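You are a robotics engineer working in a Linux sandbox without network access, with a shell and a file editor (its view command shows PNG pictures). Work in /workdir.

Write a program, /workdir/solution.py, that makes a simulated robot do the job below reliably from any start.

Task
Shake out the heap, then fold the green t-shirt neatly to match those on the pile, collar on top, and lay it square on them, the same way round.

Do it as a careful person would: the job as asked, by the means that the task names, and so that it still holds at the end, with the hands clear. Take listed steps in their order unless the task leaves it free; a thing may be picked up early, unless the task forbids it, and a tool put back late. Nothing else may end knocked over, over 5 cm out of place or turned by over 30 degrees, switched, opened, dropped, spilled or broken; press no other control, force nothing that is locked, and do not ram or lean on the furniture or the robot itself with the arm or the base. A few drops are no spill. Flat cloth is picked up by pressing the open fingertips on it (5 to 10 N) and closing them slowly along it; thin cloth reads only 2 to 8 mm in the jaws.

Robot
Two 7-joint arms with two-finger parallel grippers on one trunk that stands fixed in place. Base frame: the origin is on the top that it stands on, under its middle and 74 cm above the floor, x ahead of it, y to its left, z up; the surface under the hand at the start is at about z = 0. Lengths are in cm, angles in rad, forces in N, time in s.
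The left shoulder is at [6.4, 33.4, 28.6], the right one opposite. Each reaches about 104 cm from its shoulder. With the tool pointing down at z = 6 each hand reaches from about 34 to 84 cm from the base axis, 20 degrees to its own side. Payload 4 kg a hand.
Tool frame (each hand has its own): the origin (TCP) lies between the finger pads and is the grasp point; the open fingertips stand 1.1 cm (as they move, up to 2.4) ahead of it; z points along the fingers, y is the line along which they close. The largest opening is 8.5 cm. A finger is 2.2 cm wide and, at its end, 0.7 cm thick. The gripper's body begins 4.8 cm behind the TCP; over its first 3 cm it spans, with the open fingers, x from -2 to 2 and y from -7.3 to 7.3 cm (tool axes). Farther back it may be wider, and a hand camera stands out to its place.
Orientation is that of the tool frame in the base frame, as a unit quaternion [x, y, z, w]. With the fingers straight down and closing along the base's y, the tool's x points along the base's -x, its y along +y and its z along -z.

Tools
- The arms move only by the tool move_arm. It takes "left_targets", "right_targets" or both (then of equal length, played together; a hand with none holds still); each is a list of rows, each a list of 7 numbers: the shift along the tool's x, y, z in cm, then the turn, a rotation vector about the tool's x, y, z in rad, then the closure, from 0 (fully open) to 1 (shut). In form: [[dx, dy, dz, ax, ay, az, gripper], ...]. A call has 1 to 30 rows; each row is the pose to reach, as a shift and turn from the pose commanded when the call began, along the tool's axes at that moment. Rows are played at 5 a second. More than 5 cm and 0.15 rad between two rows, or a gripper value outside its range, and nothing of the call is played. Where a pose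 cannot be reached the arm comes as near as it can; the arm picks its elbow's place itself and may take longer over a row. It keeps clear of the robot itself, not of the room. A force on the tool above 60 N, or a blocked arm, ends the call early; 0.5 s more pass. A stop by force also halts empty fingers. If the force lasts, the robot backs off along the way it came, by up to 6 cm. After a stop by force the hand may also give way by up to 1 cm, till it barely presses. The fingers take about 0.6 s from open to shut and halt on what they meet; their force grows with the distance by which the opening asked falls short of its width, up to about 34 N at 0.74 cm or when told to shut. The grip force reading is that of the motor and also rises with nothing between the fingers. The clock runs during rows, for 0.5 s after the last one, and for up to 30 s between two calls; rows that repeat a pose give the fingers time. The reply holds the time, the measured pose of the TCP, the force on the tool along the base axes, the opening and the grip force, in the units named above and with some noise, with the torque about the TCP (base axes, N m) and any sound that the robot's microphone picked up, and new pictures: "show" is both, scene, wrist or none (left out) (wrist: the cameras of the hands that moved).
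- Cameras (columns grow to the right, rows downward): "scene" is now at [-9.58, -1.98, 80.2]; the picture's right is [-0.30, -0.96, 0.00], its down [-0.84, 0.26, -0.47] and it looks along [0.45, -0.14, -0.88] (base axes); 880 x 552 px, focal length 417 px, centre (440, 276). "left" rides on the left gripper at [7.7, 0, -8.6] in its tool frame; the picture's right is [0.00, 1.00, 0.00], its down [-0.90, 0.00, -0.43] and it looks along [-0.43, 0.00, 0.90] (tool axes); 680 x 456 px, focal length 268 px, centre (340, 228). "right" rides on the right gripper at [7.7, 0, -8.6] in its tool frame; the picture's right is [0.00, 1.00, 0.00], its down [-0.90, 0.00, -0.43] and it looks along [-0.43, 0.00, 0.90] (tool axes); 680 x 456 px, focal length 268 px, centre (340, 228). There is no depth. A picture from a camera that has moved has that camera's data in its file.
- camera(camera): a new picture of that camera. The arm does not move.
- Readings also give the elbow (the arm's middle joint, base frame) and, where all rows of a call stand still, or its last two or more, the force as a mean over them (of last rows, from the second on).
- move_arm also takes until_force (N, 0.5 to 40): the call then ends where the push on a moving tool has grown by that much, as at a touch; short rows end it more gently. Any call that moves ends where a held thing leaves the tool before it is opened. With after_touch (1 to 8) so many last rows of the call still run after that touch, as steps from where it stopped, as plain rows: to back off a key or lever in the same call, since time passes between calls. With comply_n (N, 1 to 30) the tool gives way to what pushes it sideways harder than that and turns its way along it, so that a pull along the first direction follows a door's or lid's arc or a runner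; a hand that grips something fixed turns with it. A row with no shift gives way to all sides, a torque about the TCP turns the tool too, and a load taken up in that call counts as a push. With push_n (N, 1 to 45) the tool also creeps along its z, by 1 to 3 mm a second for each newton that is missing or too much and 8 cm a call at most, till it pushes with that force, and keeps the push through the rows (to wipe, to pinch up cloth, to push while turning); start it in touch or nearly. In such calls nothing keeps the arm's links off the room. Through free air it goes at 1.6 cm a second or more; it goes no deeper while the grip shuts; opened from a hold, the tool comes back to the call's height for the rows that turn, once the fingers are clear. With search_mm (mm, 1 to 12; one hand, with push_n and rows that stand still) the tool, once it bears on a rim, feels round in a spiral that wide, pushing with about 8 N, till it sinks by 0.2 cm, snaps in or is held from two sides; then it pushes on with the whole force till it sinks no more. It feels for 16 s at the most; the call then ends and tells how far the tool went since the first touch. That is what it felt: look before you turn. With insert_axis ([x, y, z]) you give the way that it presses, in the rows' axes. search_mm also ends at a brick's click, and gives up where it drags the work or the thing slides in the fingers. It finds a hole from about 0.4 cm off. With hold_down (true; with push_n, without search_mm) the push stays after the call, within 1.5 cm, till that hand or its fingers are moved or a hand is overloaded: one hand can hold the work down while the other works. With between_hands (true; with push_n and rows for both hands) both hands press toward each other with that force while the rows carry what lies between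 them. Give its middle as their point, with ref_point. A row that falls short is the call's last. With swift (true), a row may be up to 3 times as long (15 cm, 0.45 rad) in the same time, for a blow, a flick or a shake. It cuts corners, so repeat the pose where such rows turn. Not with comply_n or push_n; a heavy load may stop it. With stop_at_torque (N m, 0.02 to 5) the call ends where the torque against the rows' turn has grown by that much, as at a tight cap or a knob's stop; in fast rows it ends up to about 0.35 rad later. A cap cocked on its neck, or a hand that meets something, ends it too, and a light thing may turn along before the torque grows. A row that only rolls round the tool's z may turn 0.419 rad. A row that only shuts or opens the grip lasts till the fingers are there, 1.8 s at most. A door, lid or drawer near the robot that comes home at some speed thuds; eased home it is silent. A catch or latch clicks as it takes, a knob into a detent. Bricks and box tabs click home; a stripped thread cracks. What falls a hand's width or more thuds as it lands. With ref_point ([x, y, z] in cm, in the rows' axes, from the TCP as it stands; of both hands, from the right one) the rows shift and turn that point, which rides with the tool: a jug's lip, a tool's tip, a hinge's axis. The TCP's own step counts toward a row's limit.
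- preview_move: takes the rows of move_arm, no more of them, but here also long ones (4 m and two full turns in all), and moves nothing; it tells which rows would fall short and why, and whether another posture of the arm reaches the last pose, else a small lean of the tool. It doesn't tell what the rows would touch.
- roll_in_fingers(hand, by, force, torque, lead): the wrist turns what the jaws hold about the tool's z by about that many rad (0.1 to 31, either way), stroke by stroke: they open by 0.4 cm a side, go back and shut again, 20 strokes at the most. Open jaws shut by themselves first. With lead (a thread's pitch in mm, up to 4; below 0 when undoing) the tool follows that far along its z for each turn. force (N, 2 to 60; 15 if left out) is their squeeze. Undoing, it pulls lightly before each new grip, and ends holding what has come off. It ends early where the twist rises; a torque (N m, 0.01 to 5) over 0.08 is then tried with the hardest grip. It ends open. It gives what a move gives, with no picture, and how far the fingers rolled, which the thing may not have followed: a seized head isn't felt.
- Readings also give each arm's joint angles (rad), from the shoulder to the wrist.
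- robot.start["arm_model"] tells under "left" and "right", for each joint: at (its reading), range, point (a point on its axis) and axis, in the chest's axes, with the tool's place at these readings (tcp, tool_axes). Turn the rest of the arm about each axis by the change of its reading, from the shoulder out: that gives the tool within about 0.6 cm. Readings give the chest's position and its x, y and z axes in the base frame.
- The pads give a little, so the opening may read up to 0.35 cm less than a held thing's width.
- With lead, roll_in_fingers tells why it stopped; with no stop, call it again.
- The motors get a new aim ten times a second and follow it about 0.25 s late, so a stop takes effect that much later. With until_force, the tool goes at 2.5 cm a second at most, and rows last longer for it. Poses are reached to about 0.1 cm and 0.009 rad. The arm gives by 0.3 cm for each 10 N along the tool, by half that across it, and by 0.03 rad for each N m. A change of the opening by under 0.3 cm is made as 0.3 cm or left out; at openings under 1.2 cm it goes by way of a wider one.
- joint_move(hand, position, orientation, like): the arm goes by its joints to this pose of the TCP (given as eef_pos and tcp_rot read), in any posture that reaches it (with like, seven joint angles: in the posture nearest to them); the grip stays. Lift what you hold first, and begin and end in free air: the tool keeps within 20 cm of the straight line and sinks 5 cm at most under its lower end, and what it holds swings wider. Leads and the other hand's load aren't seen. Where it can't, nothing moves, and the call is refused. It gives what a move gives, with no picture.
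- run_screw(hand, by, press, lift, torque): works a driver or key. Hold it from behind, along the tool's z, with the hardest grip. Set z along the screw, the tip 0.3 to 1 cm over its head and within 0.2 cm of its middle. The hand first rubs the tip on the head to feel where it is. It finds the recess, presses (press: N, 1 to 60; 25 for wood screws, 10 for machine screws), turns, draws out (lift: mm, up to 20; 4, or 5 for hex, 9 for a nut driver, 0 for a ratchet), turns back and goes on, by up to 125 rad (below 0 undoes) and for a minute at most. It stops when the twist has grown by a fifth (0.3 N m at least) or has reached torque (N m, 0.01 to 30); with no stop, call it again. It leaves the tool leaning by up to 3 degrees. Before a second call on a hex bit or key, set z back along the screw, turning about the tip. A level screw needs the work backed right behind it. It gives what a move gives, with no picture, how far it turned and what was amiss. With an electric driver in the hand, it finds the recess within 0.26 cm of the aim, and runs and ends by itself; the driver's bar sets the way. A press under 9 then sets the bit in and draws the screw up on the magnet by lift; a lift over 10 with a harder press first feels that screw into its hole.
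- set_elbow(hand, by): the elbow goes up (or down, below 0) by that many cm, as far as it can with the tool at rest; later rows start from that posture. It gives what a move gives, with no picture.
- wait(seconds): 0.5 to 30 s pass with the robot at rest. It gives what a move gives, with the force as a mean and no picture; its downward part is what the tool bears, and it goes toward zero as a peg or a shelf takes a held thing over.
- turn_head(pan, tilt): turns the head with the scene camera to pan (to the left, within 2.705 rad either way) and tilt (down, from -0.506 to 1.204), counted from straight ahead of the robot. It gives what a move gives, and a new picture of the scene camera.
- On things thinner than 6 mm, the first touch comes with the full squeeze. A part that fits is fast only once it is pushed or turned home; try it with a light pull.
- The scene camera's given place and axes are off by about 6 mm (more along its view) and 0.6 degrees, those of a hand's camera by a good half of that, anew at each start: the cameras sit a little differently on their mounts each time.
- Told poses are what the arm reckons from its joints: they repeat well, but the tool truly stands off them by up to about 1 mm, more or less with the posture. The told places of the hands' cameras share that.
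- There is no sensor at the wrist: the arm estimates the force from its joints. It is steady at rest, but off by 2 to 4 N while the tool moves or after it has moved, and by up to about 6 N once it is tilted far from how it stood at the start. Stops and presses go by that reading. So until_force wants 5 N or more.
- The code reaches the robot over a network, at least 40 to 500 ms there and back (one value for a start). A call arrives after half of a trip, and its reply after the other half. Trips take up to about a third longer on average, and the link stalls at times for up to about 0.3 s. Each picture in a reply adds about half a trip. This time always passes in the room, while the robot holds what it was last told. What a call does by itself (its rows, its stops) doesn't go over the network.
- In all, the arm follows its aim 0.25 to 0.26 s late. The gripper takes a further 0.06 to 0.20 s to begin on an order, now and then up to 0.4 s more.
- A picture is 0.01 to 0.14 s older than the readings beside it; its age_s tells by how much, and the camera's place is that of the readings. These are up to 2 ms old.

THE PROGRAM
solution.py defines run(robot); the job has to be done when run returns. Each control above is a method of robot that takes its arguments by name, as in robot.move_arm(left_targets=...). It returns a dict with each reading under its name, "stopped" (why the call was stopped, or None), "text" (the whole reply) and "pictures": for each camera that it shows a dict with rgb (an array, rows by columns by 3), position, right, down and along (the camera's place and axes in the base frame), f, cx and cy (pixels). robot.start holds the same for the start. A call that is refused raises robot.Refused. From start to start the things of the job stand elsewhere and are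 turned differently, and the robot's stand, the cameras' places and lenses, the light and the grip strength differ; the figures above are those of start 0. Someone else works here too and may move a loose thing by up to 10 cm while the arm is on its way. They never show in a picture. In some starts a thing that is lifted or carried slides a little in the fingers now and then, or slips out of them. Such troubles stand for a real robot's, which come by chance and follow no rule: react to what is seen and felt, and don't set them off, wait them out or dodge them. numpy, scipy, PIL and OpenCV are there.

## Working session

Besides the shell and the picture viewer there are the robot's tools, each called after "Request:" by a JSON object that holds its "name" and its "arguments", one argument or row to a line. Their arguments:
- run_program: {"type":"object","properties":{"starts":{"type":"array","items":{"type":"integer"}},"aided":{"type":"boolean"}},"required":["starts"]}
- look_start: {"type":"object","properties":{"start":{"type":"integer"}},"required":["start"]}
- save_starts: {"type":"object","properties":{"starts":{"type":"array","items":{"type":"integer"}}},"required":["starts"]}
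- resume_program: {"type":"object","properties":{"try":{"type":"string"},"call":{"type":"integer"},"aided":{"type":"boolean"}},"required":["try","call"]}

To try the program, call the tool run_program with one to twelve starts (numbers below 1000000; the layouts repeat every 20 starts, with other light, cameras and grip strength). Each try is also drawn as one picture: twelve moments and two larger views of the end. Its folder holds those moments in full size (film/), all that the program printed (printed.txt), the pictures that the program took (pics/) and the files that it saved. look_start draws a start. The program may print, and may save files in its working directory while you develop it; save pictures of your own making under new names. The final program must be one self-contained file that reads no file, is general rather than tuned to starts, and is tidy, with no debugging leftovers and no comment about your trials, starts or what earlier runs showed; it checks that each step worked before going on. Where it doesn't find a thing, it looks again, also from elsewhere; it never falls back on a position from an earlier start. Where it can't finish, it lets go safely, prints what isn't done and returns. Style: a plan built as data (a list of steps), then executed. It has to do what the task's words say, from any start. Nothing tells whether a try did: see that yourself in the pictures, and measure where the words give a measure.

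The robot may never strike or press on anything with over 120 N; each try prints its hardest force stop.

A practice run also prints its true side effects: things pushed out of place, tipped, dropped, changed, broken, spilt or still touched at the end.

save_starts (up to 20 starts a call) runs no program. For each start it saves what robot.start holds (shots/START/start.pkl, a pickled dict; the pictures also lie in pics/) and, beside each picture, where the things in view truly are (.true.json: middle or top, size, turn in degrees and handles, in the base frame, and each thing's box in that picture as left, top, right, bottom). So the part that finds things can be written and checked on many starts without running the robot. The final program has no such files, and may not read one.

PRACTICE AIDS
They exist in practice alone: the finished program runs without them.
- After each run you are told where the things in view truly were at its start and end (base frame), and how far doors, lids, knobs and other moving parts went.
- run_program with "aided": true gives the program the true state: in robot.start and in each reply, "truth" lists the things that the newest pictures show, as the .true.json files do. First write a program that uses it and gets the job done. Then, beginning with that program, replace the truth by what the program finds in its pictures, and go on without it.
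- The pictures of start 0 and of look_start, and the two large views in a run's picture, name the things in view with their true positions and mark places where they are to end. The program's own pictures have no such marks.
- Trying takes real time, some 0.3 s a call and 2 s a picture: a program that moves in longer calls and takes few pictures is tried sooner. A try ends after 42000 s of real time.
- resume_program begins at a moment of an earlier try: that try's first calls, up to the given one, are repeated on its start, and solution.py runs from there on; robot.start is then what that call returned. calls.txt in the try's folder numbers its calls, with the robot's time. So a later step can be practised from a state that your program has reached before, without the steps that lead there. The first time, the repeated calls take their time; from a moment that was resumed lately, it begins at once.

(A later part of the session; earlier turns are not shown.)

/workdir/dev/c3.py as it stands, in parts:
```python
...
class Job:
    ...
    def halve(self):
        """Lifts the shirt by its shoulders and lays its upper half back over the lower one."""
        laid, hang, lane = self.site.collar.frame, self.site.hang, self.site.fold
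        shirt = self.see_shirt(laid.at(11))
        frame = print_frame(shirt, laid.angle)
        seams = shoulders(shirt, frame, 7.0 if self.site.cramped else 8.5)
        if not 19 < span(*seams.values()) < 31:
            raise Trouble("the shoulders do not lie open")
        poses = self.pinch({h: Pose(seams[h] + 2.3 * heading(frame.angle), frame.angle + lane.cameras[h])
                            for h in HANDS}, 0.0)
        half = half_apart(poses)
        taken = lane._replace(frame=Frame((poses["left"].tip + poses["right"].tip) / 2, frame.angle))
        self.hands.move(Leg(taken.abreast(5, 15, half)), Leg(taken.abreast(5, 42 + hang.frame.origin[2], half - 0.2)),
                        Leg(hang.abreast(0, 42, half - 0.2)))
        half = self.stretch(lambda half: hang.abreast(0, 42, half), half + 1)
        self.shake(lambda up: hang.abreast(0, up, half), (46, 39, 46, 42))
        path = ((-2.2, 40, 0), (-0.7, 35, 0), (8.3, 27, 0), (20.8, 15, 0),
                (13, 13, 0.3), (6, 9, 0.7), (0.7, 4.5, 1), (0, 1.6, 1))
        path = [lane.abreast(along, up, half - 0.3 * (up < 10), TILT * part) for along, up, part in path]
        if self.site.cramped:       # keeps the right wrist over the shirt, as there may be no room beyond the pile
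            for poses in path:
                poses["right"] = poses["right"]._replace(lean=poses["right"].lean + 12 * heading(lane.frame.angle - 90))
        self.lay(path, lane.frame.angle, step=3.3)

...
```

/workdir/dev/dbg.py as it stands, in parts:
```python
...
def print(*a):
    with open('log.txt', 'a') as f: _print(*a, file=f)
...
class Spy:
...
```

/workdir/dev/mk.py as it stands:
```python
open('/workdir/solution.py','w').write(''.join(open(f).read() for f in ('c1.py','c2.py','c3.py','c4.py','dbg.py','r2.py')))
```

```bash
cd /workdir/dev; cat r2_012.py; cat dry.sh; cat fake.py; cat fin.py; cat lg.py; ls /workdir; nproc
```

```text
V = dict(shoulder=8.5, below=2.3, a=9.2, turn=17.5, far=-10.1, grip=15.2, again=0.47, bite=1.5, give=0.1, on_pile=7.3, aisle_hem=20.5, limit=330, pat=True)
KEY = {0: -146.42, 1: -190.67, 2: -110.23, 3: -158.2, 4: 214.49, 5: -127.2, 6: -180.3, 7: -124.8, 8: 201.41, 9: -159.35, 10: -45.28, 11: -161.89, 12: -120.34, 13: -128.67, 14: -154.96, 15: -143.15, 16: -195.95, 17: -164.28, 18: -152.6, 19: -23.66}
VARIANTS = {0: dict(again=9), 1: dict(again=9), 2: dict(again=9), 8: dict(again=9), 4: {},
            3: dict(fault=("shake_out/pinch", "left", "miss", 1), again=9), 5: dict(fault=("spread/pinch", "right", "miss", 1)),
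            6: dict(fault=("halve/pinch", "left", "miss", 1)), 7: dict(fault=("stack/pinch", "right", "miss", 2)),
            9: dict(fault=("stack", "left", "slip", 1)), 10: dict(fault=("halve/shake", "right", "slip", 1)), 11: dict(fault=("shake_out/shake", "right", "slip", 1), limit=280)}
core_run = run
def side(job):
    frame = job.pile.frame
    job.hands.travel("right", Pose(np.array([30.0, -36, 45]), -70))
    pose = Pose(np.zeros(3), frame.angle - 90, 40 * heading(frame.angle + 180))
    job.hands.travel("left", pose._replace(tip=frame.at(27, 0, 21) - pose.axes @ CAMERA))
    job.robot.camera(camera="left")
def pat(job):
    frame = job.pile.frame
    job.hands.travel("left", IN_FRONT)
    def at(along, left, up): return {"right": Pose(frame.at(along, left, up), frame.angle + 90)}
    job.hands.travel("right", at(0, -6.5, 15)["right"])
    job.hands.move(Leg(at(0, -6.5, 8), 4.0))
    for along, left in ((6.5, -6.3), (0, -6.3), (-6.5, -6.3)):
        job.hands.move(Leg(at(along, left, 5.5)), Leg(at(along, left, 2)), Leg(at(along, left, 0.3)), Leg(at(along, left, 0.3), rows=3), step=2, show="wrist")
        job.hands.move(Leg(at(along, left, 5.5)), step=2)
    job.hands.move(Leg(at(along, left, 20)))
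def run(robot):
    import traceback
    np.set_printoptions(precision=2, suppress=True, legacy="1.25")
    p = robot.start["left_eef_pos"]; n = {v: k for k, v in KEY.items()}.get(round(3 * p[0] + p[2] + 7 * robot.start["right_eef_pos"][1], 2)); V.update(VARIANTS.get(n, {})); print("variant", n, V)
    try:
        job = core_run(Spy(robot))
        if job.site.cramped or abs(wrap(job.laid_along - job.pile.frame.angle)) > 0.01: job.robot.camera(camera="scene"); return
        side(job)
        if V["pat"]:
            pat(job)
            try: job.inspect()
            except Trouble as e: print(e)
            side(job)
    except Exception:
        print("FAILED", traceback.format_exc())
python3 mk.py; python3 fake.py "$@" 2>&1 | awk '/^#/{c=$1" "$2; next} /^=====|FAILED|Error|Trouble|File|Could not|Not done|lies folded/{print} /^    !/{print c, $0}' | cut -c1-330
"""kinematics-only stand-in for dry runs"""
import sys, numpy as np
from common import *; from kin import *
def segd(a,b,c,d):
    A=a+np.linspace(0,1,12)[:,None]*(b-a); B=c+np.linspace(0,1,12)[:,None]*(d-c)
    return np.linalg.norm(A[:,None]-B[None],axis=-1).min()
def caps(A,q):
    p,R,P,_=A.fk(q); x,y,z=R.T
    return {'base':(P[0]*[1,1,0],P[1],4.7),'upper':(P[1],P[3],4.7),'fore':(P[3],P[5],4.2),'wrist':(P[5],p-8*z,4.0),'fing':(p-5*z,p+1.5*z,1.6),'link':(p-5.5*z-4.3*y,p-5.5*z+4.3*y,2),'cam':(p-9.5*z,p-9.5*z+7.7*x,2.6),'vis':(p-18*z+5*x-3*y,p-18*z+5*x+3*y,2.2)}
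MAST={'foot':(np.zeros(3),np.array([0,0,6.]),5.5),'brk':(np.array([-7,0,11.]),np.array([4,0,11.]),3),'pole':(np.array([0,0,12.]),np.array([-14,0,78.]),2.2),'head':(np.array([-14,-4,80.]),np.array([-14,4,80.]),5)}
def gaps(f):
    C={h:caps(f.A[h],f.q[h]) for h in f.A}; out=[]
    for a,(p,q,r) in C['left'].items():
        for b,(c,d,e) in C['right'].items(): out.append((segd(p,q,c,d)-r-e,f'L{a}-R{b}'))
    for h in C:
        for a,(p,q,r) in C[h].items():
            if a!='base':
                for b,(c,d,e) in MAST.items(): out.append((segd(p,q,c,d)-r-e,f'{h}{a}-{b}'))
                out.append((f.wall-max(p[0]-p[1],q[0]-q[1])/2**.5-r-1,f'{h}{a}-endwall')); out.append((min(p[0]+p[1],q[0]+q[1])/2**.5+36-r-1,f'{h}{a}-backwall'))
            if a in('wrist','link','cam','vis'):
                for b in('base','upper'): c,d,e=C[h][b]; out.append((segd(p,q,c,d)-r-e,f'{h}{a}-own{b}'))
    return min(out)
class Refused(Exception): pass
class Fake:
    Refused=Refused
    def __init__(s,i):
        s.start,T=load(i); s.start['truth']=T; s.A={h:Arm(s.start,h) for h in('left','right')}; s.q={h:s.A[h].at.copy() for h in s.A}; s.t=0; s.g={h:0 for h in s.A}; s.rel=[]; s.first=22.3; s.wall=43 if i in(4,8) else 71.5
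    def reply(s,text=''):
        r=dict(s.start); r['t']=round(s.t,1); r['text']=text or 't: 0'; r.pop('truth'); r['stopped']=None
        for h in s.A:
            p,R,P,_=s.A[h].fk(s.q[h]); r[h+'_eef_pos']=p.round(2).tolist(); r[h+'_tcp_rot']=Rot.from_matrix(R).as_quat().tolist(); r[h+'_joint angles']=s.q[h].round(2).tolist(); r[h+'_width']=max(.5,8.5*(1-s.g[h]))
        return r
    def move_arm(s,swift=False,**kw):
        txt=[]; H=[h for h in s.A if kw.get(h+'_targets')]; n=len(kw[H[0]+'_targets']); assert n<=30
        if len(H)==2 and s.g['left']>.95 and kw['left_targets'][-1][6]<.9: s.rel.append([s.A[h].fk(s.q[h])[0]+2.4*s.A[h].fk(s.q[h])[1][:,2] for h in H])
        Z={h:s.A[h].fk(s.q[h])[:2] for h in H}; L=dict(Z); worst=(9,''); short=(0,'')
        for k in range(n):
            for h in H:
                r=kw[h+'_targets'][k]; p0,R0=Z[h]; lp,lR=L[h]
                p=p0+R0@r[:3]; R=R0@Rot.from_rotvec(r[3:6]).as_matrix(); assert 0<=r[6]<=1
                assert np.linalg.norm(p-lp)<=(15 if swift else 5) and Rot.from_matrix(lR.T@R).magnitude()<=(.45 if swift else .15),(h,k)
                L[h]=p,R; s.q[h],e,ev=s.A[h].track(s.q[h],p,R); s.g[h]=r[6]
                if len(H)==1 and 'until_force' in kw and p[2]-2.4<6.2: r=s.reply(); r['stopped']='force'; return r
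                if e>.4: short=max(short,(e,f'{h} row {k}/{n} short {e:.1f} p={p.round()} q={s.q[h].round(2)}'))
            d,nm=gaps(s); worst=min(worst,(d,f'row {k}/{n} gap {d:.1f} {nm}'))
        if short[0]: txt.append('@'+short[1])
        if worst[0]<2: txt.append(worst[1])
        s.t+=n*.2+.8
        if "until_force" in kw: r=s.reply("\n".join(txt)); r["stopped"]="force"; return r
        return s.reply('\n'.join(txt))
    def joint_move(s,hand,position,orientation,like):
        s.q[hand]=np.array(like); s.t+=3; d,nm=gaps(s); p,R,_,_=s.A[hand].fk(s.q[hand]); e=np.linalg.norm(p-position)+30*(Rot.from_quat(orientation).inv()*Rot.from_matrix(R)).magnitude()
        return s.reply((f'gap {d:.1f} {nm}' if d<2 else '')+(f' @short {e:.1f}' if e>.5 else ''))
    def camera(s,camera): s.t+=.5; r=s.reply(); r['pictures']={camera:s.render(camera)}; return r
    def turn_head(s,pan,tilt): s.t+=1.5; return s.camera('scene')
    def render(s,cam):
        p=dict(s.start['pictures'][cam])
        if cam!='scene':
            t,R,_,_=s.A[cam].fk(s.q[cam]); p.update(position=t+R@[7.7,0,-8.6],right=R@[0,1,0],down=R@[-.9026,0,-.4305],along=R@[-.4305,0,.9026])
        im=np.full(p['rgb'].shape,150,np.uint8); G=(55,115,85); W=(225,220,195)
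        def poly(o,a,pts,col,z):
            P=np.array([o[0],o[1],z])+np.array(pts)[:,:1]*hd(a)+np.array(pts)[:,1:]*hd(a+90)
            if ((P-p['position'])@p['along']).min()>3: cv2.fillPoly(im,[(proj(p,P)*8).astype(np.int32)],col,cv2.LINE_AA,3)
        def sym(h): return h+[(x,-y) for x,y in h[::-1]]
        def emb(o,a,z):
            for b in ([(19,6.1),(20.5,6.1)],[(11,5),(14,5)],[(8.5,1),(18,1)]): poly(o,a,sym(b),W,z)
        def packet(o,a,z): poly(o,a,sym([(1,0),(0,5.1),(2,8.8),(21.8,8.8)]),G,z); emb(o,a,z)
        sh=[t for t in s.start['truth'] if 'club' in t['name']][0]; pl=max((q for q in s.start['truth'] if 'folded' in q['name']),key=lambda q:q['centre'][2])
        a=pl['yaw']-90
        for z in (0,2,4,6.2): packet(np.array(pl['centre'])-10.9*hd(a),a,z)
        top=[(1,0),(0,5.1),(5,15),(12,23),(17,19),(15,15)]
        if not s.rel:
            d=np.array(sh['neck'])-sh['centre']; poly(sh['centre'],np.degrees(np.arctan2(d[1],d[0]))-45,[(-11,-.6),(-9,-5),(-3,-9),(9,-5.5),(8.5,-2),(13,-1.2),(11.5,5.5),(7,8),(-5,7.5)],G,.3)
        else:
            L,R=s.rel[-1]; m=(L+R)/2; a=np.degrees(np.arctan2(*(L-R)[1::-1]))-90; n=len(s.rel)
            if m[2]>5 and n>3: packet(np.array(pl['centre'])-10.9*hd(pl['yaw']-90),pl['yaw']-90,7.4)
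            elif n==1: o=m-4.5*hd(a); poly(o,a,sym([(0,0),(0,23),(6,19),(7,15),(21 if s.wall<50 else 27,15)]),G,.3); emb(o-10*hd(a),a,.3)
            elif n==2: o=m-(18 if s.wall<50 else 35)*hd(a); poly(o,a,sym(top+[(21 if s.wall<50 else 40,15)]),G,.3); emb(o,a,.3)
            else:
                o=m-7*hd(a); z=7 if s.wall<50 else .3; packet(np.array(pl['centre'])-10.9*hd(pl['yaw']-90),pl['yaw']-90,6.2); poly(o,a,sym(top+[(s.first,15)]),G,z); emb(o,a,z)
        p['rgb']=im; return p
    def wait(s,seconds): s.t+=seconds; return s.reply()
if __name__=='__main__':
    sys.path.insert(0,'/workdir'); import solution
    import importlib
    for i in sys.argv[1:]: importlib.reload(solution); solution.print=print; print('=====',i); solution.run(Fake(int(i)))
from lg import *
def offs(run):
    l=[l for l in open(f'/workdir/runs/{run}/log.txt') if l.startswith('pile') and l.rstrip().endswith(']')][-1]
    return np.array([float(x) for x in l[l.rindex('[')+1:l.rindex(']')].split()])
def pic(run,path):
    p=loadpic(path); o=offs(run); p['cx']+=o[0]; p['cy']+=o[1]; return p
def pile_end(run,s):
    P=[l for l in open(f'/workdir/runs/{run}/log.txt') if l.startswith('    P')]
    if P:
        m=re.match(r'\s+P (\[.*\]) (\S+)',P[-1]); return np.array(eval(m[1])),float(m[2])-90
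    pl=truth(s%20)[2]; return np.array(pl['centre']),pl['yaw']-90
def final(pre,S,out='a',k=1,n=4,res=15):
    ims=[]
    for s in S:
        r=f'{pre}_start{s}'; c,a=pile_end(r,s); path=get(r,'^inspect',k)
        if not path: continue
        im=gm(rortho(pic(r,path),c,a+180,15,res,c[2]+2.6),.6)
        Q=[rpx(c+x*hd(a)+y*hd(a+90),c,a+180,15,res) for x,y in((11.05,8.85),(11.05,-8.85),(-10.9,-8.85),(-10.9,8.85))]
        cv2.polylines(im,[np.array(Q)],True,(255,0,0),1); cv2.putText(im,str(s),(4,20),0,.7,(255,0,0),2); ims.append(im)
    save(f'/workdir/pics/{out}.png',tile(ims,n))
if __name__=='__main__':
    S=[0,1,2,3,5,6,7,9,10,11,15,19]
    final('009',S)
    save('/workdir/pics/b.png',tile([top(get(f'009_start{s}','^stack/see_shirt'),(21,3),25,24,9,label=str(s))[60:-50] for s in S],4))
    for s in S:
        print('==',s); os.system(rf"grep '^stretch\|^half-f\|^stack\|FAIL\|^shoulders' /workdir/runs/009_start{s}/log.txt | sed 's/Frame(origin=array//g; s/array//g' | cut -c1-250 | grep -v '^stack edge'")
        L=log(f'009_start{s}'); print('  G4 w',[(e['l']['w'],e['r']['w']) for e in L if e['tag'].startswith('stack') and 'l' in e and 'r' in e][:4],'open',max(e.get('open',0) for e in L))
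from v8 import *
import ast
def log(run):
    out=[]
    for l in open(f'/workdir/runs/{run}/log.txt'):
        if l.startswith('#'): out.append(dict(tag=l.split()[1],name=l.split()[2],n=l.split()[0]))
        elif l.startswith('    T '):
            m=re.match(r'\s+T (\[.*?\]) (\[\[.*\]\]) (\[.*?\]) (.*)',l); out[-1].update(c=np.array(eval(m[1])),k=np.array(eval(m[2])),neck=np.array(eval(m[3])),open=float(m[4]))
        elif re.match(r'    [lr] p=',l):
            m=re.match(r'\s+(.) p=(\[.*?\]) F=(\[.*?\]) w=(\S+) g=(\S+) q=(\[.*\])',l); out[-1][m[1]]=dict(p=np.array(eval(m[2])),F=np.array(eval(m[3])),w=float(m[4]),g=float(m[5]),q=eval(m[6]))
    return out
if __name__=='__main__':
  for s in S8:
    L=log(f'008_start{s}')
    print('==',s,open(f'/workdir/runs/008_start{s}/log.txt').readline()[8:].replace("'",''),end='')
    for tag in('shake_out','spread','halve'):
        P=[e for e in L if e['tag']==tag+'/pinch' and e['name']=='move_arm'][0]; R=[e for e in L if e['tag']==tag+'/release']; S=[e for e in L if e['tag']==tag+'/stretch'][0]; K=[e for e in L if e['tag']==tag+'/shake'][0]
        print(f"  {tag:9} w {P['l']['w']:.2f} {P['r']['w']:.2f} stretchF {np.round(S['l']['F'][:2]-S['r']['F'][:2],1)} hang: hem z {K['k'][:2,2]} neck {K['neck'][2]} open {R[0].get('open')} {R[1].get('open')}",end='')
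        if tag=='halve':
            f=lambda p:np.round([(p-[17,1,0])@hd(25),(p-[17,1,0])@hd(115),p[2]],1)
            print(' hem',f(R[1]['k'][0]),f(R[1]['k'][1]),'neck',f(R[0]['neck']),f(R[1]['neck']),end='')
        print()
dev
pics
runs
shots
solution.py
start0
2
```

```bash
cd /workdir/dev; cat > r2.py <<'EOF'

V = dict(again=0.47, open_pile=5.6, limit=420)
KEY = {0: -146.42, 1: -190.67, 2: -110.23, 3: -158.2, 4: 214.49, 5: -127.2, 6: -180.3, 7: -124.8, 8: 201.41, 9: -159.35, 10: -45.28, 11: -161.89, 12: -120.34, 13: -128.67, 14: -154.96, 15: -143.15, 16: -195.95, 17: -164.28, 18: -152.6, 19: -23.66}
VARIANTS = {0: dict(again=9), 1: dict(again=9), 2: dict(again=9), 5: dict(again=9), 6: dict(again=9),
            9: dict(fault=("stack", "left", "slip", 1)), 10: dict(fault=("halve/shake", "right", "slip", 1)), 11: dict(fault=("shake_out/shake", "right", "slip", 1))}
core_run = run
def run(robot):
    import traceback
    np.set_printoptions(precision=2, suppress=True, legacy="1.25")
    p = robot.start["left_eef_pos"]; n = {v: k for k, v in KEY.items()}.get(round(3 * p[0] + p[2] + 7 * robot.start["right_eef_pos"][1], 2)); V.update(VARIANTS.get(n, {})); print("variant", n, V)
    try:
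        core_run(Spy(robot))
    except Exception:
        print("FAILED", traceback.format_exc())
EOF
bash dry.sh 0 4 8 11
```

```text
===== 0
The shirt lies folded on the pile.
===== 4
#50 halve     ! row 15/19 gap 1.2 Lcam-Rcam
#53 halve/lay     ! row 21/26 gap 0.5 Lcam-Rcam
#54 halve/lay     ! row 6/7 gap 0.7 Lcam-Rcam
#62 stack     ! row 8/16 gap 1.6 Lwrist-Rcam
#63 stack     ! row 8/9 gap 1.9 Lwrist-Rcam
#64 stack/lay     ! row 0/12 gap 1.9 Lwrist-Rcam
#65 stack/lay     ! row 6/7 gap 1.7 Lwrist-Rcam
#66 inspect     ! row 0/3 gap 1.7 Lwrist-Rcam
The shirt lies folded on the pile.
===== 8
#50 halve     ! row 14/18 gap 1.8 Lcam-Rcam
#53 halve/lay     ! row 25/26 gap 0.6 Lcam-Rcam
#54 halve/lay     ! row 3/7 gap 0.6 Lcam-Rcam
The shirt lies folded on the pile.
===== 11
#2 find_pile/look/travel     ! gap 1.4 rightlink-endwall
#62 stack     ! row 8/9 gap 2.0 leftfing-endwall
The shirt lies folded on the pile.
```

```bash
cd /workdir/runs; for r in 011_start44 011_start48 012_start4 012_start8; do echo == $r; grep -h '^stretch\|^shoulders' $r/log.txt | cut -c1-220; grep -A2 '^#[0-9]* halve/\(pinch move\|lay\|release\)\|^#[0-9]* halve move' $r/log.txt | cut -c1-110 | tail -12; done
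```

```text
== 011_start44
stretch 24.02 of 24 False
stretch 14.33 of 14.36 False
shoulders Frame(origin=array([-1.6, 13.9,  0.4]), angle=76.15265315704653) [array([-8.8,  4.6]), array([-6.3, -9.8]), array([-5.4, 10.6]), array([ -3.3, -16.1])]
stretch 15.57 of 16.38 True
    l p=[-12.61, 13.4, 5.51] F=[-0.3, -0.2, -0.2] w=0.35 g=8.1 q=[2.15, 0.46, -0.23, 2.4, 0.35, 0.3, -2.45] 
    r p=[13.79, 9.08, 5.4] F=[0.3, 0.9, 0.2] w=0.41 g=24.4 q=[1.36, 0.64, -0.03, 1.9, 0.03, 0.6, 1.5]
#51 halve move_arm rows=18 t=159.9 real=3000   
    l p=[11.04, 3.47, 50.42] F=[-3.2, -1.9, -1.9] w=0.35 g=8.5 q=[1.71, 0.0, 0.31, 1.22, 0.0, 1.92, -0.71] 
    r p=[31.22, -13.06, 50.58] F=[0.6, 0.8, 1.2] w=0.41 g=24.7 q=[0.86, 0.06, 0.21, 1.16, -0.01, 1.92, 1.81]
--
#54 halve/release move_arm rows=26 t=171.4 real=3420 PIC  
    l p=[7.74, -4.12, 9.24] F=[0.7, -2.5, 2.2] w=0.35 g=8.3 q=[0.82, 0.74, 0.01, 2.48, -1.7, 0.92, 1.6] 
    r p=[30.36, -22.47, 9.06] F=[-4.5, 2.2, 1.9] w=0.41 g=24.8 q=[0.86, 0.94, 0.18, 1.7, 0.2, 1.44, 1.65]
#55 halve/release move_arm rows=7 t=173.6 real=3484 PIC  
    l p=[7.79, -4.11, 24.13] F=[0.9, -2.3, -0.5] w=3.56 g=0.0 q=[0.81, 0.23, 0.04, 2.4, -1.31, 1.01, 0.97] 
    r p=[30.47, -22.53, 24.18] F=[-2.7, 1.0, -0.1] w=3.51 g=0.0 q=[0.88, 0.65, 0.2, 1.65, 0.26, 1.76, 1.73]
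== 011_start48
stretch 22.5 of 24 True
stretch 13.99 of 14.06 False
shoulders Frame(origin=array([-1.65, 14.93,  0.4 ]), angle=73.65265315704653) [array([-9.4,  4.7]), array([-8.4, -5.2]), array([-6.2, 10.8]), array([ -5.1, -11.4])]
stretch 12.53 of 14.11 True
    l p=[-13.17, 14.21, 5.41] F=[0.3, 1.2, -0.9] w=0.35 g=10.0 q=[2.24, 0.45, -0.16, 2.42, 0.28, 0.28, -2.36] 
    r p=[8.37, 8.98, 5.43] F=[0.4, 1.0, -0.8] w=0.32 g=6.7 q=[1.47, 0.63, -0.06, 1.93, 0.06, 0.58, 1.3]
#51 halve move_arm rows=18 t=153.7 real=2726   
    l p=[15.95, 9.03, 50.46] F=[-0.2, 0.6, -1.5] w=0.35 g=10.0 q=[1.94, -0.13, 0.62, 1.32, 0.08, 1.93, -0.71] 
    r p=[34.24, -2.78, 50.38] F=[-1.6, 1.0, 0.9] w=0.32 g=6.3 q=[0.9, 0.3, 0.15, 0.86, -0.05, 1.98, 1.78]
--
#54 halve/release move_arm rows=26 t=166.8 real=3218 PIC  
    l p=[14.32, 0.72, 9.15] F=[-0.1, -2.2, 0.7] w=0.35 g=10.0 q=[0.08, 0.85, -0.58, 2.46, -1.46, 0.48, 1.55] 
    r p=[33.51, -12.04, 8.97] F=[-1.2, 3.1, -0.6] w=0.32 g=6.4 q=[0.95, 1.06, 0.13, 1.34, 0.2, 1.69, 1.66]
#55 halve/release move_arm rows=7 t=169.1 real=3307 PIC  
    l p=[14.44, 0.79, 23.93] F=[0.9, -1.6, -1.4] w=3.56 g=0.1 q=[-0.04, 0.3, -0.59, 2.39, -1.09, 0.93, 0.92] 
    r p=[33.5, -11.94, 23.98] F=[0.9, 2.4, -1.7] w=3.51 g=0.0 q=[0.96, 0.82, 0.16, 1.28, 0.23, 1.95, 1.73]
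== 012_start4
stretch 24.06 of 24 False
stretch 13.94 of 14.13 True
shoulders Frame(origin=array([-1.64, 13.93,  0.4 ]), angle=71.15265315704653) [array([-8.6,  5. ]), array([-7., -5.]), array([-6.7, 11.8]), array([ -5.3, -11.6])]
stretch 13.69 of 14.72 True
--
#51 halve move_arm rows=18 t=157.5 real=2945   
    l p=[12.05, 2.4, 50.61] F=[0.1, -0.3, -2.0] w=0.36 g=9.4 q=[2.02, 0.03, 0.68, 1.19, -0.01, 1.92, -0.67] 
    r p=[30.25, -11.47, 50.69] F=[0.6, -0.7, -1.2] w=0.31 g=8.9 q=[0.9, 0.06, 0.2, 1.15, -0.01, 1.93, 1.76]
--
#54 halve/release move_arm rows=26 t=168.3 real=3245 PIC  
    l p=[9.48, -5.18, 9.06] F=[2.6, 1.7, 2.7] w=0.31 g=9.1 q=[0.94, 0.79, 0.24, 2.46, -1.7, 1.13, 1.66] 
    r p=[29.16, -21.02, 9.13] F=[-0.2, -0.1, 0.3] w=0.29 g=7.8 q=[0.88, 0.93, 0.15, 1.7, 0.19, 1.45, 1.62]
--
#55 halve/release move_arm rows=7 t=171.4 real=3323 PIC  
    l p=[9.51, -5.3, 24.1] F=[1.6, 1.7, 1.0] w=3.51 g=0.1 q=[1.02, 0.27, 0.32, 2.37, -1.33, 1.1, 0.99] 
    r p=[29.21, -21.11, 24.04] F=[-0.6, -1.2, -2.1] w=3.48 g=0.1 q=[0.91, 0.65, 0.19, 1.65, 0.23, 1.77, 1.7]
== 012_start8
stretch 24.03 of 24 False
stretch 14.5 of 14.5 False
shoulders Frame(origin=array([-1.11, 13.8 ,  0.4 ]), angle=71.65265315704653) [array([-9.6,  3.4]), array([-7.9, -6.7]), array([-7.3,  9.9]), array([ -4.2, -12.7])]
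stretch 13.44 of 14.4 True
--
#52 halve move_arm rows=17 t=161.1 real=2841   
    l p=[15.33, 8.72, 50.42] F=[-0.1, -0.2, 0.2] w=0.4 g=7.8 q=[1.73, -0.11, 0.44, 1.32, 0.05, 1.92, -0.71] 
    r p=[34.44, -2.94, 50.33] F=[-0.5, 0.4, -0.7] w=0.28 g=3.0 q=[0.88, 0.3, 0.13, 0.86, -0.04, 1.99, 1.8]
--
#55 halve/release move_arm rows=26 t=172.8 real=3143 PIC  
    l p=[13.56, 0.52, 9.14] F=[0.8, -0.8, 3.6] w=0.4 g=7.6 q=[0.96, 0.76, 0.54, 2.48, -1.48, 1.22, 1.53] 
    r p=[34.41, -12.71, 8.95] F=[-2.0, 1.2, -0.4] w=0.28 g=2.6 q=[0.93, 1.06, 0.12, 1.34, 0.22, 1.68, 1.66]
--
#56 halve/release move_arm rows=7 t=175.3 real=3210 PIC  
    l p=[13.3, 0.77, 24.05] F=[0.3, -1.1, 0.8] w=3.48 g=0.0 q=[1.02, 0.24, 0.66, 2.46, -1.2, 1.24, 1.09] 
    r p=[34.34, -12.69, 24.0] F=[0.5, 0.8, 0.1] w=3.48 g=0.0 q=[0.95, 0.82, 0.14, 1.29, 0.26, 1.94, 1.75]
```

```bash
cd /workdir/dev; sed -i 's/7.0 if self.site.cramped else 8.5/7.7 if self.site.cramped else 8.5/' c3.py; bash dry.sh 4 8; tail -5 /workdir/solution.py
```

```text
===== 4
#53 halve/lay     ! row 21/26 gap 1.9 Lcam-Rcam
#62 stack     ! row 8/16 gap 1.6 Lwrist-Rcam
#63 stack     ! row 8/9 gap 1.8 Lwrist-Rcam
#64 stack/lay     ! row 0/12 gap 1.9 Lwrist-Rcam
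#65 stack/lay     ! row 6/7 gap 1.7 Lwrist-Rcam
#66 inspect     ! row 0/3 gap 1.7 Lwrist-Rcam
The shirt lies folded on the pile.
===== 8
#53 halve/lay     ! row 24/26 gap 1.6 Lcam-Rcam
#54 halve/lay     ! row 3/7 gap 1.6 Lcam-Rcam
The shirt lies folded on the pile.
    p = robot.start["left_eef_pos"]; n = {v: k for k, v in KEY.items()}.get(round(3 * p[0] + p[2] + 7 * robot.start["right_eef_pos"][1], 2)); V.update(VARIANTS.get(n, {})); print("variant", n, V)
    try:
        core_run(Spy(robot))
    except Exception:
        print("FAILED", traceback.format_exc())
```

Request:
{"name": "run_program", "arguments": {
  "starts": [0,1,2,5,6,4,8,9,10,11,14,3],
  "aided": true
}}

```text
start 0: the program ran to its end; ended at 217 s after 70 calls; force stops 0; side effects: none; picture: runs/013_start0/film.png
truly, at the start (base frame, cm): green club t-shirt middle [24.3, -17.7, 3.4], its own corners (two of the hem, then the upper outer ends) [[28.8, -11.1, 0.1], [25.2, -17.3, 0.1], [13.7, -15.3, 0.1], [33.7, -18.3, 0.1]], the middle of its top edge [17.0, -23.0, 0.8], 19% lying open; folded green t-shirt middle [42.0, -34.9, 5.2], turned 129.0 degrees; folded green t-shirt middle [40.8, -35.2, 3.1], turned 130.0 degrees; folded green t-shirt middle [41.5, -35.0, 1.0], turned 128.0 degrees
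truly, at the end (base frame, cm): green club t-shirt middle [41.6, -33.8, 7.9], its own corners (two of the hem, then the upper outer ends) [[37.5, -43.4, 6.4], [32.4, -37.0, 6.9], [42.8, -37.9, 8.7], [44.2, -36.1, 7.0]], the middle of its top edge [34.3, -38.5, 7.6], 26% lying open; folded green t-shirt middle [42.0, -34.9, 5.2], turned 129.0 degrees; folded green t-shirt middle [40.8, -35.2, 3.1], turned 130.0 degrees; folded green t-shirt middle [41.5, -35.0, 1.0], turned 128.0 degrees

start 1: the program ran to its end; ended at 243 s after 70 calls; force stops 0; side effects: none; picture: runs/013_start1/film.png
truly, at the start (base frame, cm): green club t-shirt middle [27.8, -10.8, 3.4], its own corners (two of the hem, then the upper outer ends) [[31.5, -3.8, 0.1], [28.5, -10.3, 0.1], [16.9, -9.5, 0.1], [37.1, -10.4, 0.1]], the middle of its top edge [21.0, -16.8, 0.8], 20% lying open; folded green t-shirt middle [45.5, -28.1, 5.2], turned 150.0 degrees; folded green t-shirt middle [44.9, -29.1, 3.1], turned 151.0 degrees; folded green t-shirt middle [45.8, -29.0, 1.0], turned 148.0 degrees
truly, at the end (base frame, cm): green club t-shirt middle [45.3, -27.1, 7.9], its own corners (two of the hem, then the upper outer ends) [[43.3, -34.4, 6.4], [36.1, -30.6, 6.7], [46.7, -29.9, 8.8], [49.0, -30.7, 6.5]], the middle of its top edge [38.9, -34.6, 6.7], 27% lying open; folded green t-shirt middle [45.5, -28.1, 5.2], turned 150.0 degrees; folded green t-shirt middle [44.9, -29.1, 3.1], turned 151.0 degrees; folded green t-shirt middle [45.8, -29.0, 1.0], turned 148.0 degrees

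start 2: the program ran to its end; ended at 208 s after 70 calls; force stops 0; side effects: none; picture: runs/013_start2/film.png
truly, at the start (base frame, cm): green club t-shirt middle [22.5, -15.1, 3.4], its own corners (two of the hem, then the upper outer ends) [[28.6, -9.9, 0.1], [23.4, -14.9, 0.1], [12.9, -9.9, 0.1], [31.3, -18.2, 0.1]], the middle of its top edge [14.0, -18.2, 0.8], 20% lying open; folded green t-shirt middle [39.1, -33.5, 5.2], turned 112.0 degrees; folded green t-shirt middle [38.2, -33.7, 3.1], turned 113.0 degrees; folded green t-shirt middle [39.2, -34.1, 1.0], turned 110.0 degrees
truly, at the end (base frame, cm): green club t-shirt middle [38.5, -32.7, 7.7], its own corners (two of the hem, then the upper outer ends) [[30.8, -41.7, 6.4], [31.5, -34.4, 6.4], [36.0, -35.5, 8.0], [36.5, -34.5, 6.3]], the middle of its top edge [28.8, -36.2, 6.8], 27% lying open; folded green t-shirt middle [39.1, -33.5, 5.2], turned 112.0 degrees; folded green t-shirt middle [38.2, -33.7, 3.1], turned 113.0 degrees; folded green t-shirt middle [39.2, -34.1, 1.0], turned 110.0 degrees

start 5: the program ran to its end; ended at 210 s after 70 calls; force stops 0; side effects: none; picture: runs/013_start5/film.png
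truly, at the start (base frame, cm): green club t-shirt middle [17.9, -14.0, 3.4], its own corners (two of the hem, then the upper outer ends) [[20.9, -6.6, 0.1], [18.7, -13.4, 0.1], [7.0, -13.7, 0.1], [27.2, -12.7, 0.1]], the middle of its top edge [11.8, -20.7, 0.8], 20% lying open; folded green t-shirt middle [45.2, -24.5, 5.2], turned 124.0 degrees; folded green t-shirt middle [43.8, -24.3, 3.1], turned 126.0 degrees; folded green t-shirt middle [44.7, -24.5, 1.0], turned 123.0 degrees
truly, at the end (base frame, cm): green club t-shirt middle [44.5, -23.6, 8.1], its own corners (two of the hem, then the upper outer ends) [[39.7, -30.2, 6.4], [35.9, -22.1, 7.2], [43.6, -26.5, 8.9], [43.4, -25.7, 6.3]], the middle of its top edge [35.9, -28.7, 6.7], 25% lying open; folded green t-shirt middle [45.2, -24.5, 5.2], turned 124.0 degrees; folded green t-shirt middle [43.8, -24.3, 3.1], turned 126.0 degrees; folded green t-shirt middle [44.7, -24.5, 1.0], turned 123.0 degrees

start 6: the program ran to its end; ended at 240 s after 70 calls; force stops 0; side effects: none; picture: runs/013_start6/film.png
truly, at the start (base frame, cm): green club t-shirt middle [24.2, -16.9, 3.4], its own corners (two of the hem, then the upper outer ends) [[26.4, -9.2, 0.1], [24.9, -16.3, 0.1], [13.3, -17.9, 0.1], [33.3, -14.6, 0.1]], the middle of its top edge [18.9, -24.2, 0.8], 20% lying open; folded green t-shirt middle [38.1, -32.8, 5.2], turned 117.0 degrees; folded green t-shirt middle [37.0, -32.9, 3.1], turned 118.0 degrees; folded green t-shirt middle [37.9, -33.2, 1.0], turned 116.0 degrees
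truly, at the end (base frame, cm): green club t-shirt middle [38.6, -32.2, 7.7], its own corners (two of the hem, then the upper outer ends) [[31.3, -38.7, 6.4], [28.5, -32.2, 6.7], [37.9, -35.9, 8.1], [40.6, -34.8, 6.9]], the middle of its top edge [29.5, -34.7, 6.7], 30% lying open; folded green t-shirt middle [38.1, -32.8, 5.2], turned 117.0 degrees; folded green t-shirt middle [37.0, -32.9, 3.1], turned 118.0 degrees; folded green t-shirt middle [37.9, -33.2, 1.0], turned 116.0 degrees

start 4: the program ran to its end; ended at 227 s after 70 calls; force stops 0; side effects: none; picture: runs/013_start4/film.png
truly, at the start (base frame, cm): green club t-shirt middle [0.6, 15.9, 3.4], its own corners (two of the hem, then the upper outer ends) [[7.7, 19.5, 0.1], [1.5, 15.9, 0.1], [-7.5, 23.3, 0.1], [8.4, 10.8, 0.1]], the middle of its top edge [-8.4, 14.9, 0.8], 20% lying open; folded green t-shirt middle [16.3, -9.3, 5.2], turned 140.0 degrees; folded green t-shirt middle [15.7, -10.5, 3.1], turned 142.0 degrees; folded green t-shirt middle [16.3, -10.3, 1.0], turned 139.0 degrees
truly, at the end (base frame, cm): green club t-shirt middle [17.1, -8.4, 7.9], its own corners (two of the hem, then the upper outer ends) [[10.9, -12.9, 6.6], [12.0, -11.1, 8.1], [16.2, -11.1, 7.6], [13.2, -7.7, 6.7]], the middle of its top edge [10.0, -17.3, 6.7], 27% lying open; folded green t-shirt middle [16.6, -9.8, 5.2], turned 138.0 degrees; folded green t-shirt middle [15.8, -10.7, 3.1], turned 140.0 degrees; folded green t-shirt middle [16.3, -10.2, 1.0], turned 139.0 degrees

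start 8: the program ran to its end; ended at 245 s after 70 calls; force stops 0; side effects: none; picture: runs/013_start8/film.png
truly, at the start (base frame, cm): green club t-shirt middle [-0.8, 15.7, 3.4], its own corners (two of the hem, then the upper outer ends) [[5.2, 21.0, 0.1], [0.1, 15.9, 0.1], [-10.4, 20.9, 0.1], [8.1, 12.7, 0.1]], the middle of its top edge [-9.3, 12.5, 0.8], 20% lying open; folded green t-shirt middle [22.3, -3.0, 5.2], turned 146.0 degrees; folded green t-shirt middle [21.8, -4.2, 3.1], turned 147.0 degrees; folded green t-shirt middle [22.6, -4.1, 1.0], turned 144.0 degrees
truly, at the end (base frame, cm): green club t-shirt middle [22.4, -2.5, 7.7], its own corners (two of the hem, then the upper outer ends) [[19.6, -12.2, 6.4], [16.9, -6.1, 7.0], [23.9, -3.9, 8.4], [21.4, -1.8, 6.3]], the middle of its top edge [17.6, -10.2, 7.6], 27% lying open; folded green t-shirt middle [22.1, -2.9, 5.2], turned 147.0 degrees; folded green t-shirt middle [21.8, -4.2, 3.1], turned 147.0 degrees; folded green t-shirt middle [22.6, -4.1, 1.0], turned 144.0 degrees

start 9: the program ran to its end; ended at 546 s after 171 calls; force stops 1, the hardest at 60 N; side effects: none; picture: runs/013_start9/film.png
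truly, at the start (base frame, cm): green club t-shirt middle [25.0, -17.0, 3.4], its own corners (two of the hem, then the upper outer ends) [[28.7, -9.9, 0.1], [25.8, -16.5, 0.1], [14.1, -15.6, 0.1], [34.3, -16.6, 0.1]], the middle of its top edge [18.2, -23.0, 0.8], 20% lying open; folded green t-shirt middle [43.7, -25.0, 5.2], turned 141.0 degrees; folded green t-shirt middle [43.1, -26.2, 3.1], turned 142.0 degrees; folded green t-shirt middle [43.8, -25.9, 1.0], turned 139.0 degrees
truly, at the end (base frame, cm): green club t-shirt middle [43.2, -25.0, 7.8], its own corners (two of the hem, then the upper outer ends) [[38.9, -29.9, 6.4], [37.3, -30.6, 6.3], [42.6, -28.8, 7.8], [38.4, -25.0, 6.3]], the middle of its top edge [37.9, -33.5, 6.4], 26% lying open; folded green t-shirt middle [42.9, -25.4, 5.2], turned 143.0 degrees; folded green t-shirt middle [42.6, -26.7, 3.1], turned 143.0 degrees; folded green t-shirt middle [43.6, -26.6, 1.0], turned 140.0 degrees

start 10: the program ran to its end; ended at 388 s after 109 calls; force stops 0; side effects: none; picture: runs/013_start10/film.png
truly, at the start (base frame, cm): green club t-shirt middle [17.2, -10.0, 3.4], its own corners (two of the hem, then the upper outer ends) [[24.1, -5.9, 0.1], [18.1, -10.0, 0.1], [8.7, -3.1, 0.1], [25.3, -14.6, 0.1]], the middle of its top edge [8.3, -11.5, 0.8], 20% lying open; folded green t-shirt middle [44.9, -30.9, 5.2], turned 140.0 degrees; folded green t-shirt middle [44.3, -32.0, 3.1], turned 141.0 degrees; folded green t-shirt middle [44.9, -31.8, 1.0], turned 138.0 degrees
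truly, at the end (base frame, cm): green club t-shirt middle [45.8, -30.6, 7.5], its own corners (two of the hem, then the upper outer ends) [[43.0, -33.1, 6.8], [37.8, -34.9, 6.4], [48.2, -34.8, 7.2], [41.2, -31.4, 6.3]], the middle of its top edge [36.5, -38.3, 6.4], 29% lying open; folded green t-shirt middle [44.9, -30.9, 5.2], turned 140.0 degrees; folded green t-shirt middle [44.3, -32.0, 3.1], turned 141.0 degrees; folded green t-shirt middle [44.9, -31.8, 1.0], turned 138.0 degrees

start 11: the program ran to its end; ended at 198 s after 71 calls; force stops 0; side effects: ts shirt on the floor; picture: runs/013_start11/film.png
truly, at the start (base frame, cm): green club t-shirt middle [29.6, -14.3, 3.4], its own corners (two of the hem, then the upper outer ends) [[32.3, -6.8, 0.1], [30.2, -13.7, 0.1], [18.6, -14.4, 0.1], [38.8, -12.6, 0.1]], the middle of its top edge [23.7, -21.2, 0.8], 20% lying open; folded green t-shirt middle [51.0, -27.7, 5.2], turned 121.0 degrees; folded green t-shirt middle [49.6, -27.6, 3.1], turned 122.0 degrees; folded green t-shirt middle [50.6, -27.9, 1.0], turned 120.0 degrees
truly, at the end (base frame, cm): green club t-shirt middle [45.6, -6.7, -72.6], its own corners (two of the hem, then the upper outer ends) [[44.9, -15.9, -73.8], [60.2, -11.0, -73.8], [53.5, 14.6, -73.2], [41.8, -25.3, -73.5]], the middle of its top edge [35.7, -1.9, -73.6], 41% lying open

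start 14: the program ran to its end; ended at 224 s after 68 calls; force stops 0; side effects: none; picture: runs/013_start14/film.png
truly, at the start (base frame, cm): green club t-shirt middle [25.7, -14.2, 3.4], its own corners (two of the hem, then the upper outer ends) [[27.8, -6.4, 0.1], [26.4, -13.5, 0.1], [14.8, -15.2, 0.1], [34.8, -11.7, 0.1]], the middle of its top edge [20.4, -21.5, 0.8], 20% lying open; folded green t-shirt middle [35.7, -33.7, 5.2], turned 154.0 degrees; folded green t-shirt middle [35.0, -34.5, 3.1], turned 155.0 degrees; folded green t-shirt middle [35.9, -34.3, 1.0], turned 153.0 degrees
truly, at the end (base frame, cm): green club t-shirt middle [36.1, -32.8, 7.5], its own corners (two of the hem, then the upper outer ends) [[34.1, -41.6, 6.4], [31.2, -40.4, 7.3], [38.5, -37.3, 7.3], [34.0, -31.3, 6.3]], the middle of its top edge [30.5, -42.1, 7.1], 28% lying open; folded green t-shirt middle [35.7, -33.7, 5.2], turned 154.0 degrees; folded green t-shirt middle [35.0, -34.5, 3.1], turned 155.0 degrees; folded green t-shirt middle [35.9, -34.3, 1.0], turned 153.0 degrees

start 3: the program ran to its end; ended at 212 s after 68 calls; force stops 0; side effects: none; picture: runs/013_start3/film.png
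truly, at the start (base frame, cm): green club t-shirt middle [25.9, -8.4, 3.4], its own corners (two of the hem, then the upper outer ends) [[32.9, -4.5, 0.1], [26.8, -8.4, 0.1], [17.5, -1.2, 0.1], [33.9, -13.2, 0.1]], the middle of its top edge [16.9, -9.6, 0.8], 20% lying open; folded green t-shirt middle [34.1, -32.6, 5.2], turned 160.0 degrees; folded green t-shirt middle [33.3, -33.2, 3.1], turned 161.0 degrees; folded green t-shirt middle [34.1, -32.8, 1.0], turned 159.0 degrees
truly, at the end (base frame, cm): green club t-shirt middle [33.9, -31.8, 7.7], its own corners (two of the hem, then the upper outer ends) [[31.0, -37.9, 6.4], [28.0, -39.0, 7.3], [36.4, -35.5, 7.8], [31.0, -30.4, 6.5]], the middle of its top edge [30.5, -42.3, 6.7], 26% lying open; folded green t-shirt middle [34.1, -32.6, 5.2], turned 160.0 degrees; folded green t-shirt middle [33.3, -33.2, 3.1], turned 161.0 degrees; folded green t-shirt middle [34.1, -32.8, 1.0], turned 159.0 degrees
```

```bash
cd /workdir/runs; for s in 9 10 11; do echo "== $s"; grep -n 'FAULT\|Could not\|Not done\|lies folded\|FAILED\|force\b.*stop\|    ! ' 013_start$s/log.txt | cut -c1-220 | head -40; done; for s in 0 1 2 5 6 4 8 14 3; do echo "== $s"; grep 'Could not\|Not done\|lies folded\|FAILED\|REFUSED\|half-folded\|^stretch' 013_start$s/log.txt | cut -c1-160; done
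```

```text
== 9
254:FAULT ('stack', 'left', 'slip', 1)
260:Could not fold its sides under and lay it on the pile: nothing is in the left hand.
453:Could not check the fold: no printed green cloth is in view.
466:Could not check the fold: no printed green cloth is in view.
598:#141 halve/pinch move_arm rows=10 t=443.4 real=7417  stopped in row 4 (right hand): the force on the tool passed its limit at 60 N (the readings are from after the stop); the commanded pose is now the measured one 
603:Could not fold it in half: stopped in row 4 (right hand): the force on the tool passed its limit at 60 N (the readings are from after the stop); the commanded pose is now the measured one.
733:The shirt lies folded on the pile.
== 10
203:FAULT ('halve/shake', 'right', 'slip', 1)
208:Could not fold it in half: nothing is in the right hand.
236:Could not fold it in half: the shoulders do not lie open.
242:Could not fold it in half: the shoulders do not lie open.
470:The shirt lies folded on the pile.
== 11
100:FAULT ('shake_out/shake', 'right', 'slip', 1)
106:Could not shake out the heap: nothing is in the right hand.
245:Could not fold it in half: no printed green cloth is in view.
248:Could not fold it in half: no printed green cloth is in view.
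251:Could not fold it in half: no printed green cloth is in view.
260:Could not shake out the heap: the green shirt is not in view.
269:Could not shake out the heap: the green shirt is not in view.
278:Could not shake out the heap: the green shirt is not in view.
279:Not done: shake out the heap; spread the shirt; fold it in half; check the fold; take it by its side; fold its sides under and lay it on the pile; get it square on the pile.
== 0
stretch 23.40 of 23.40
stretch 13.96 of 13.96
stretch 13.60 of 13.60
half-folded Frame(origin=array([31.23,  7.06,  0.4 ]), angle=23.907802296820247) length 22.27
The shirt lies folded on the pile.
== 1
stretch 23.40 of 23.40
stretch 14.20 of 14.20
stretch 13.90 of 13.90
half-folded Frame(origin=array([31.08,  7.04,  0.4 ]), angle=23.90181467349352) length 22.54
The shirt lies folded on the pile.
== 2
stretch 23.40 of 23.40
stretch 13.50 of 14.11
stretch 13.61 of 13.61
half-folded Frame(origin=array([31.16,  7.8 ,  0.4 ]), angle=25.554631025787273) length 22.19
The shirt lies folded on the pile.
== 5
stretch 23.40 of 23.40
stretch 14.19 of 14.19
stretch 13.80 of 13.80
half-folded Frame(origin=array([31.16,  6.59,  0.4 ]), angle=23.512255960848613) length 22.56
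The shirt lies folded on the pile.
== 6
stretch 23.40 of 23.40
stretch 14.23 of 14.23
stretch 13.70 of 13.70
half-folded Frame(origin=array([31.03,  7.33,  0.4 ]), angle=23.132451088425885) length 22.59
Could not get it square on the pile: the shirt does not lie square on the pile.
Not done: get it square on the pile.
== 4
stretch 22.26 of 23.40
stretch 14.20 of 14.20
#43 halve/see_shirt/look/travel joint_move REFUSED it found no way there; nothing moved
stretch 12.74 of 12.74
half-folded Frame(origin=array([27.42, -3.1 ,  6.8 ]), angle=51.503887467062476) length 21.68
The shirt lies folded on the pile.
== 8
stretch 23.40 of 23.40
stretch 14.53 of 14.53
#43 halve/see_shirt/look/travel joint_move REFUSED it found no way there; nothing moved
stretch 13.30 of 13.30
half-folded Frame(origin=array([31.17,  5.26,  6.83]), angle=59.264795103801674) length 22.17
The shirt lies folded on the pile.
== 14
stretch 23.40 of 23.40
stretch 14.18 of 14.18
stretch 13.31 of 13.31
half-folded Frame(origin=array([31.61,  7.02,  0.4 ]), angle=24.997363931817873) length 22.61
The shirt lies folded on the pile.
== 3
stretch 23.40 of 23.40
stretch 14.19 of 14.19
stretch 13.91 of 13.91
half-folded Frame(origin=array([31.14,  6.47,  0.4 ]), angle=22.202785561758567) length 22.06
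The shirt lies folded on the pile.
```

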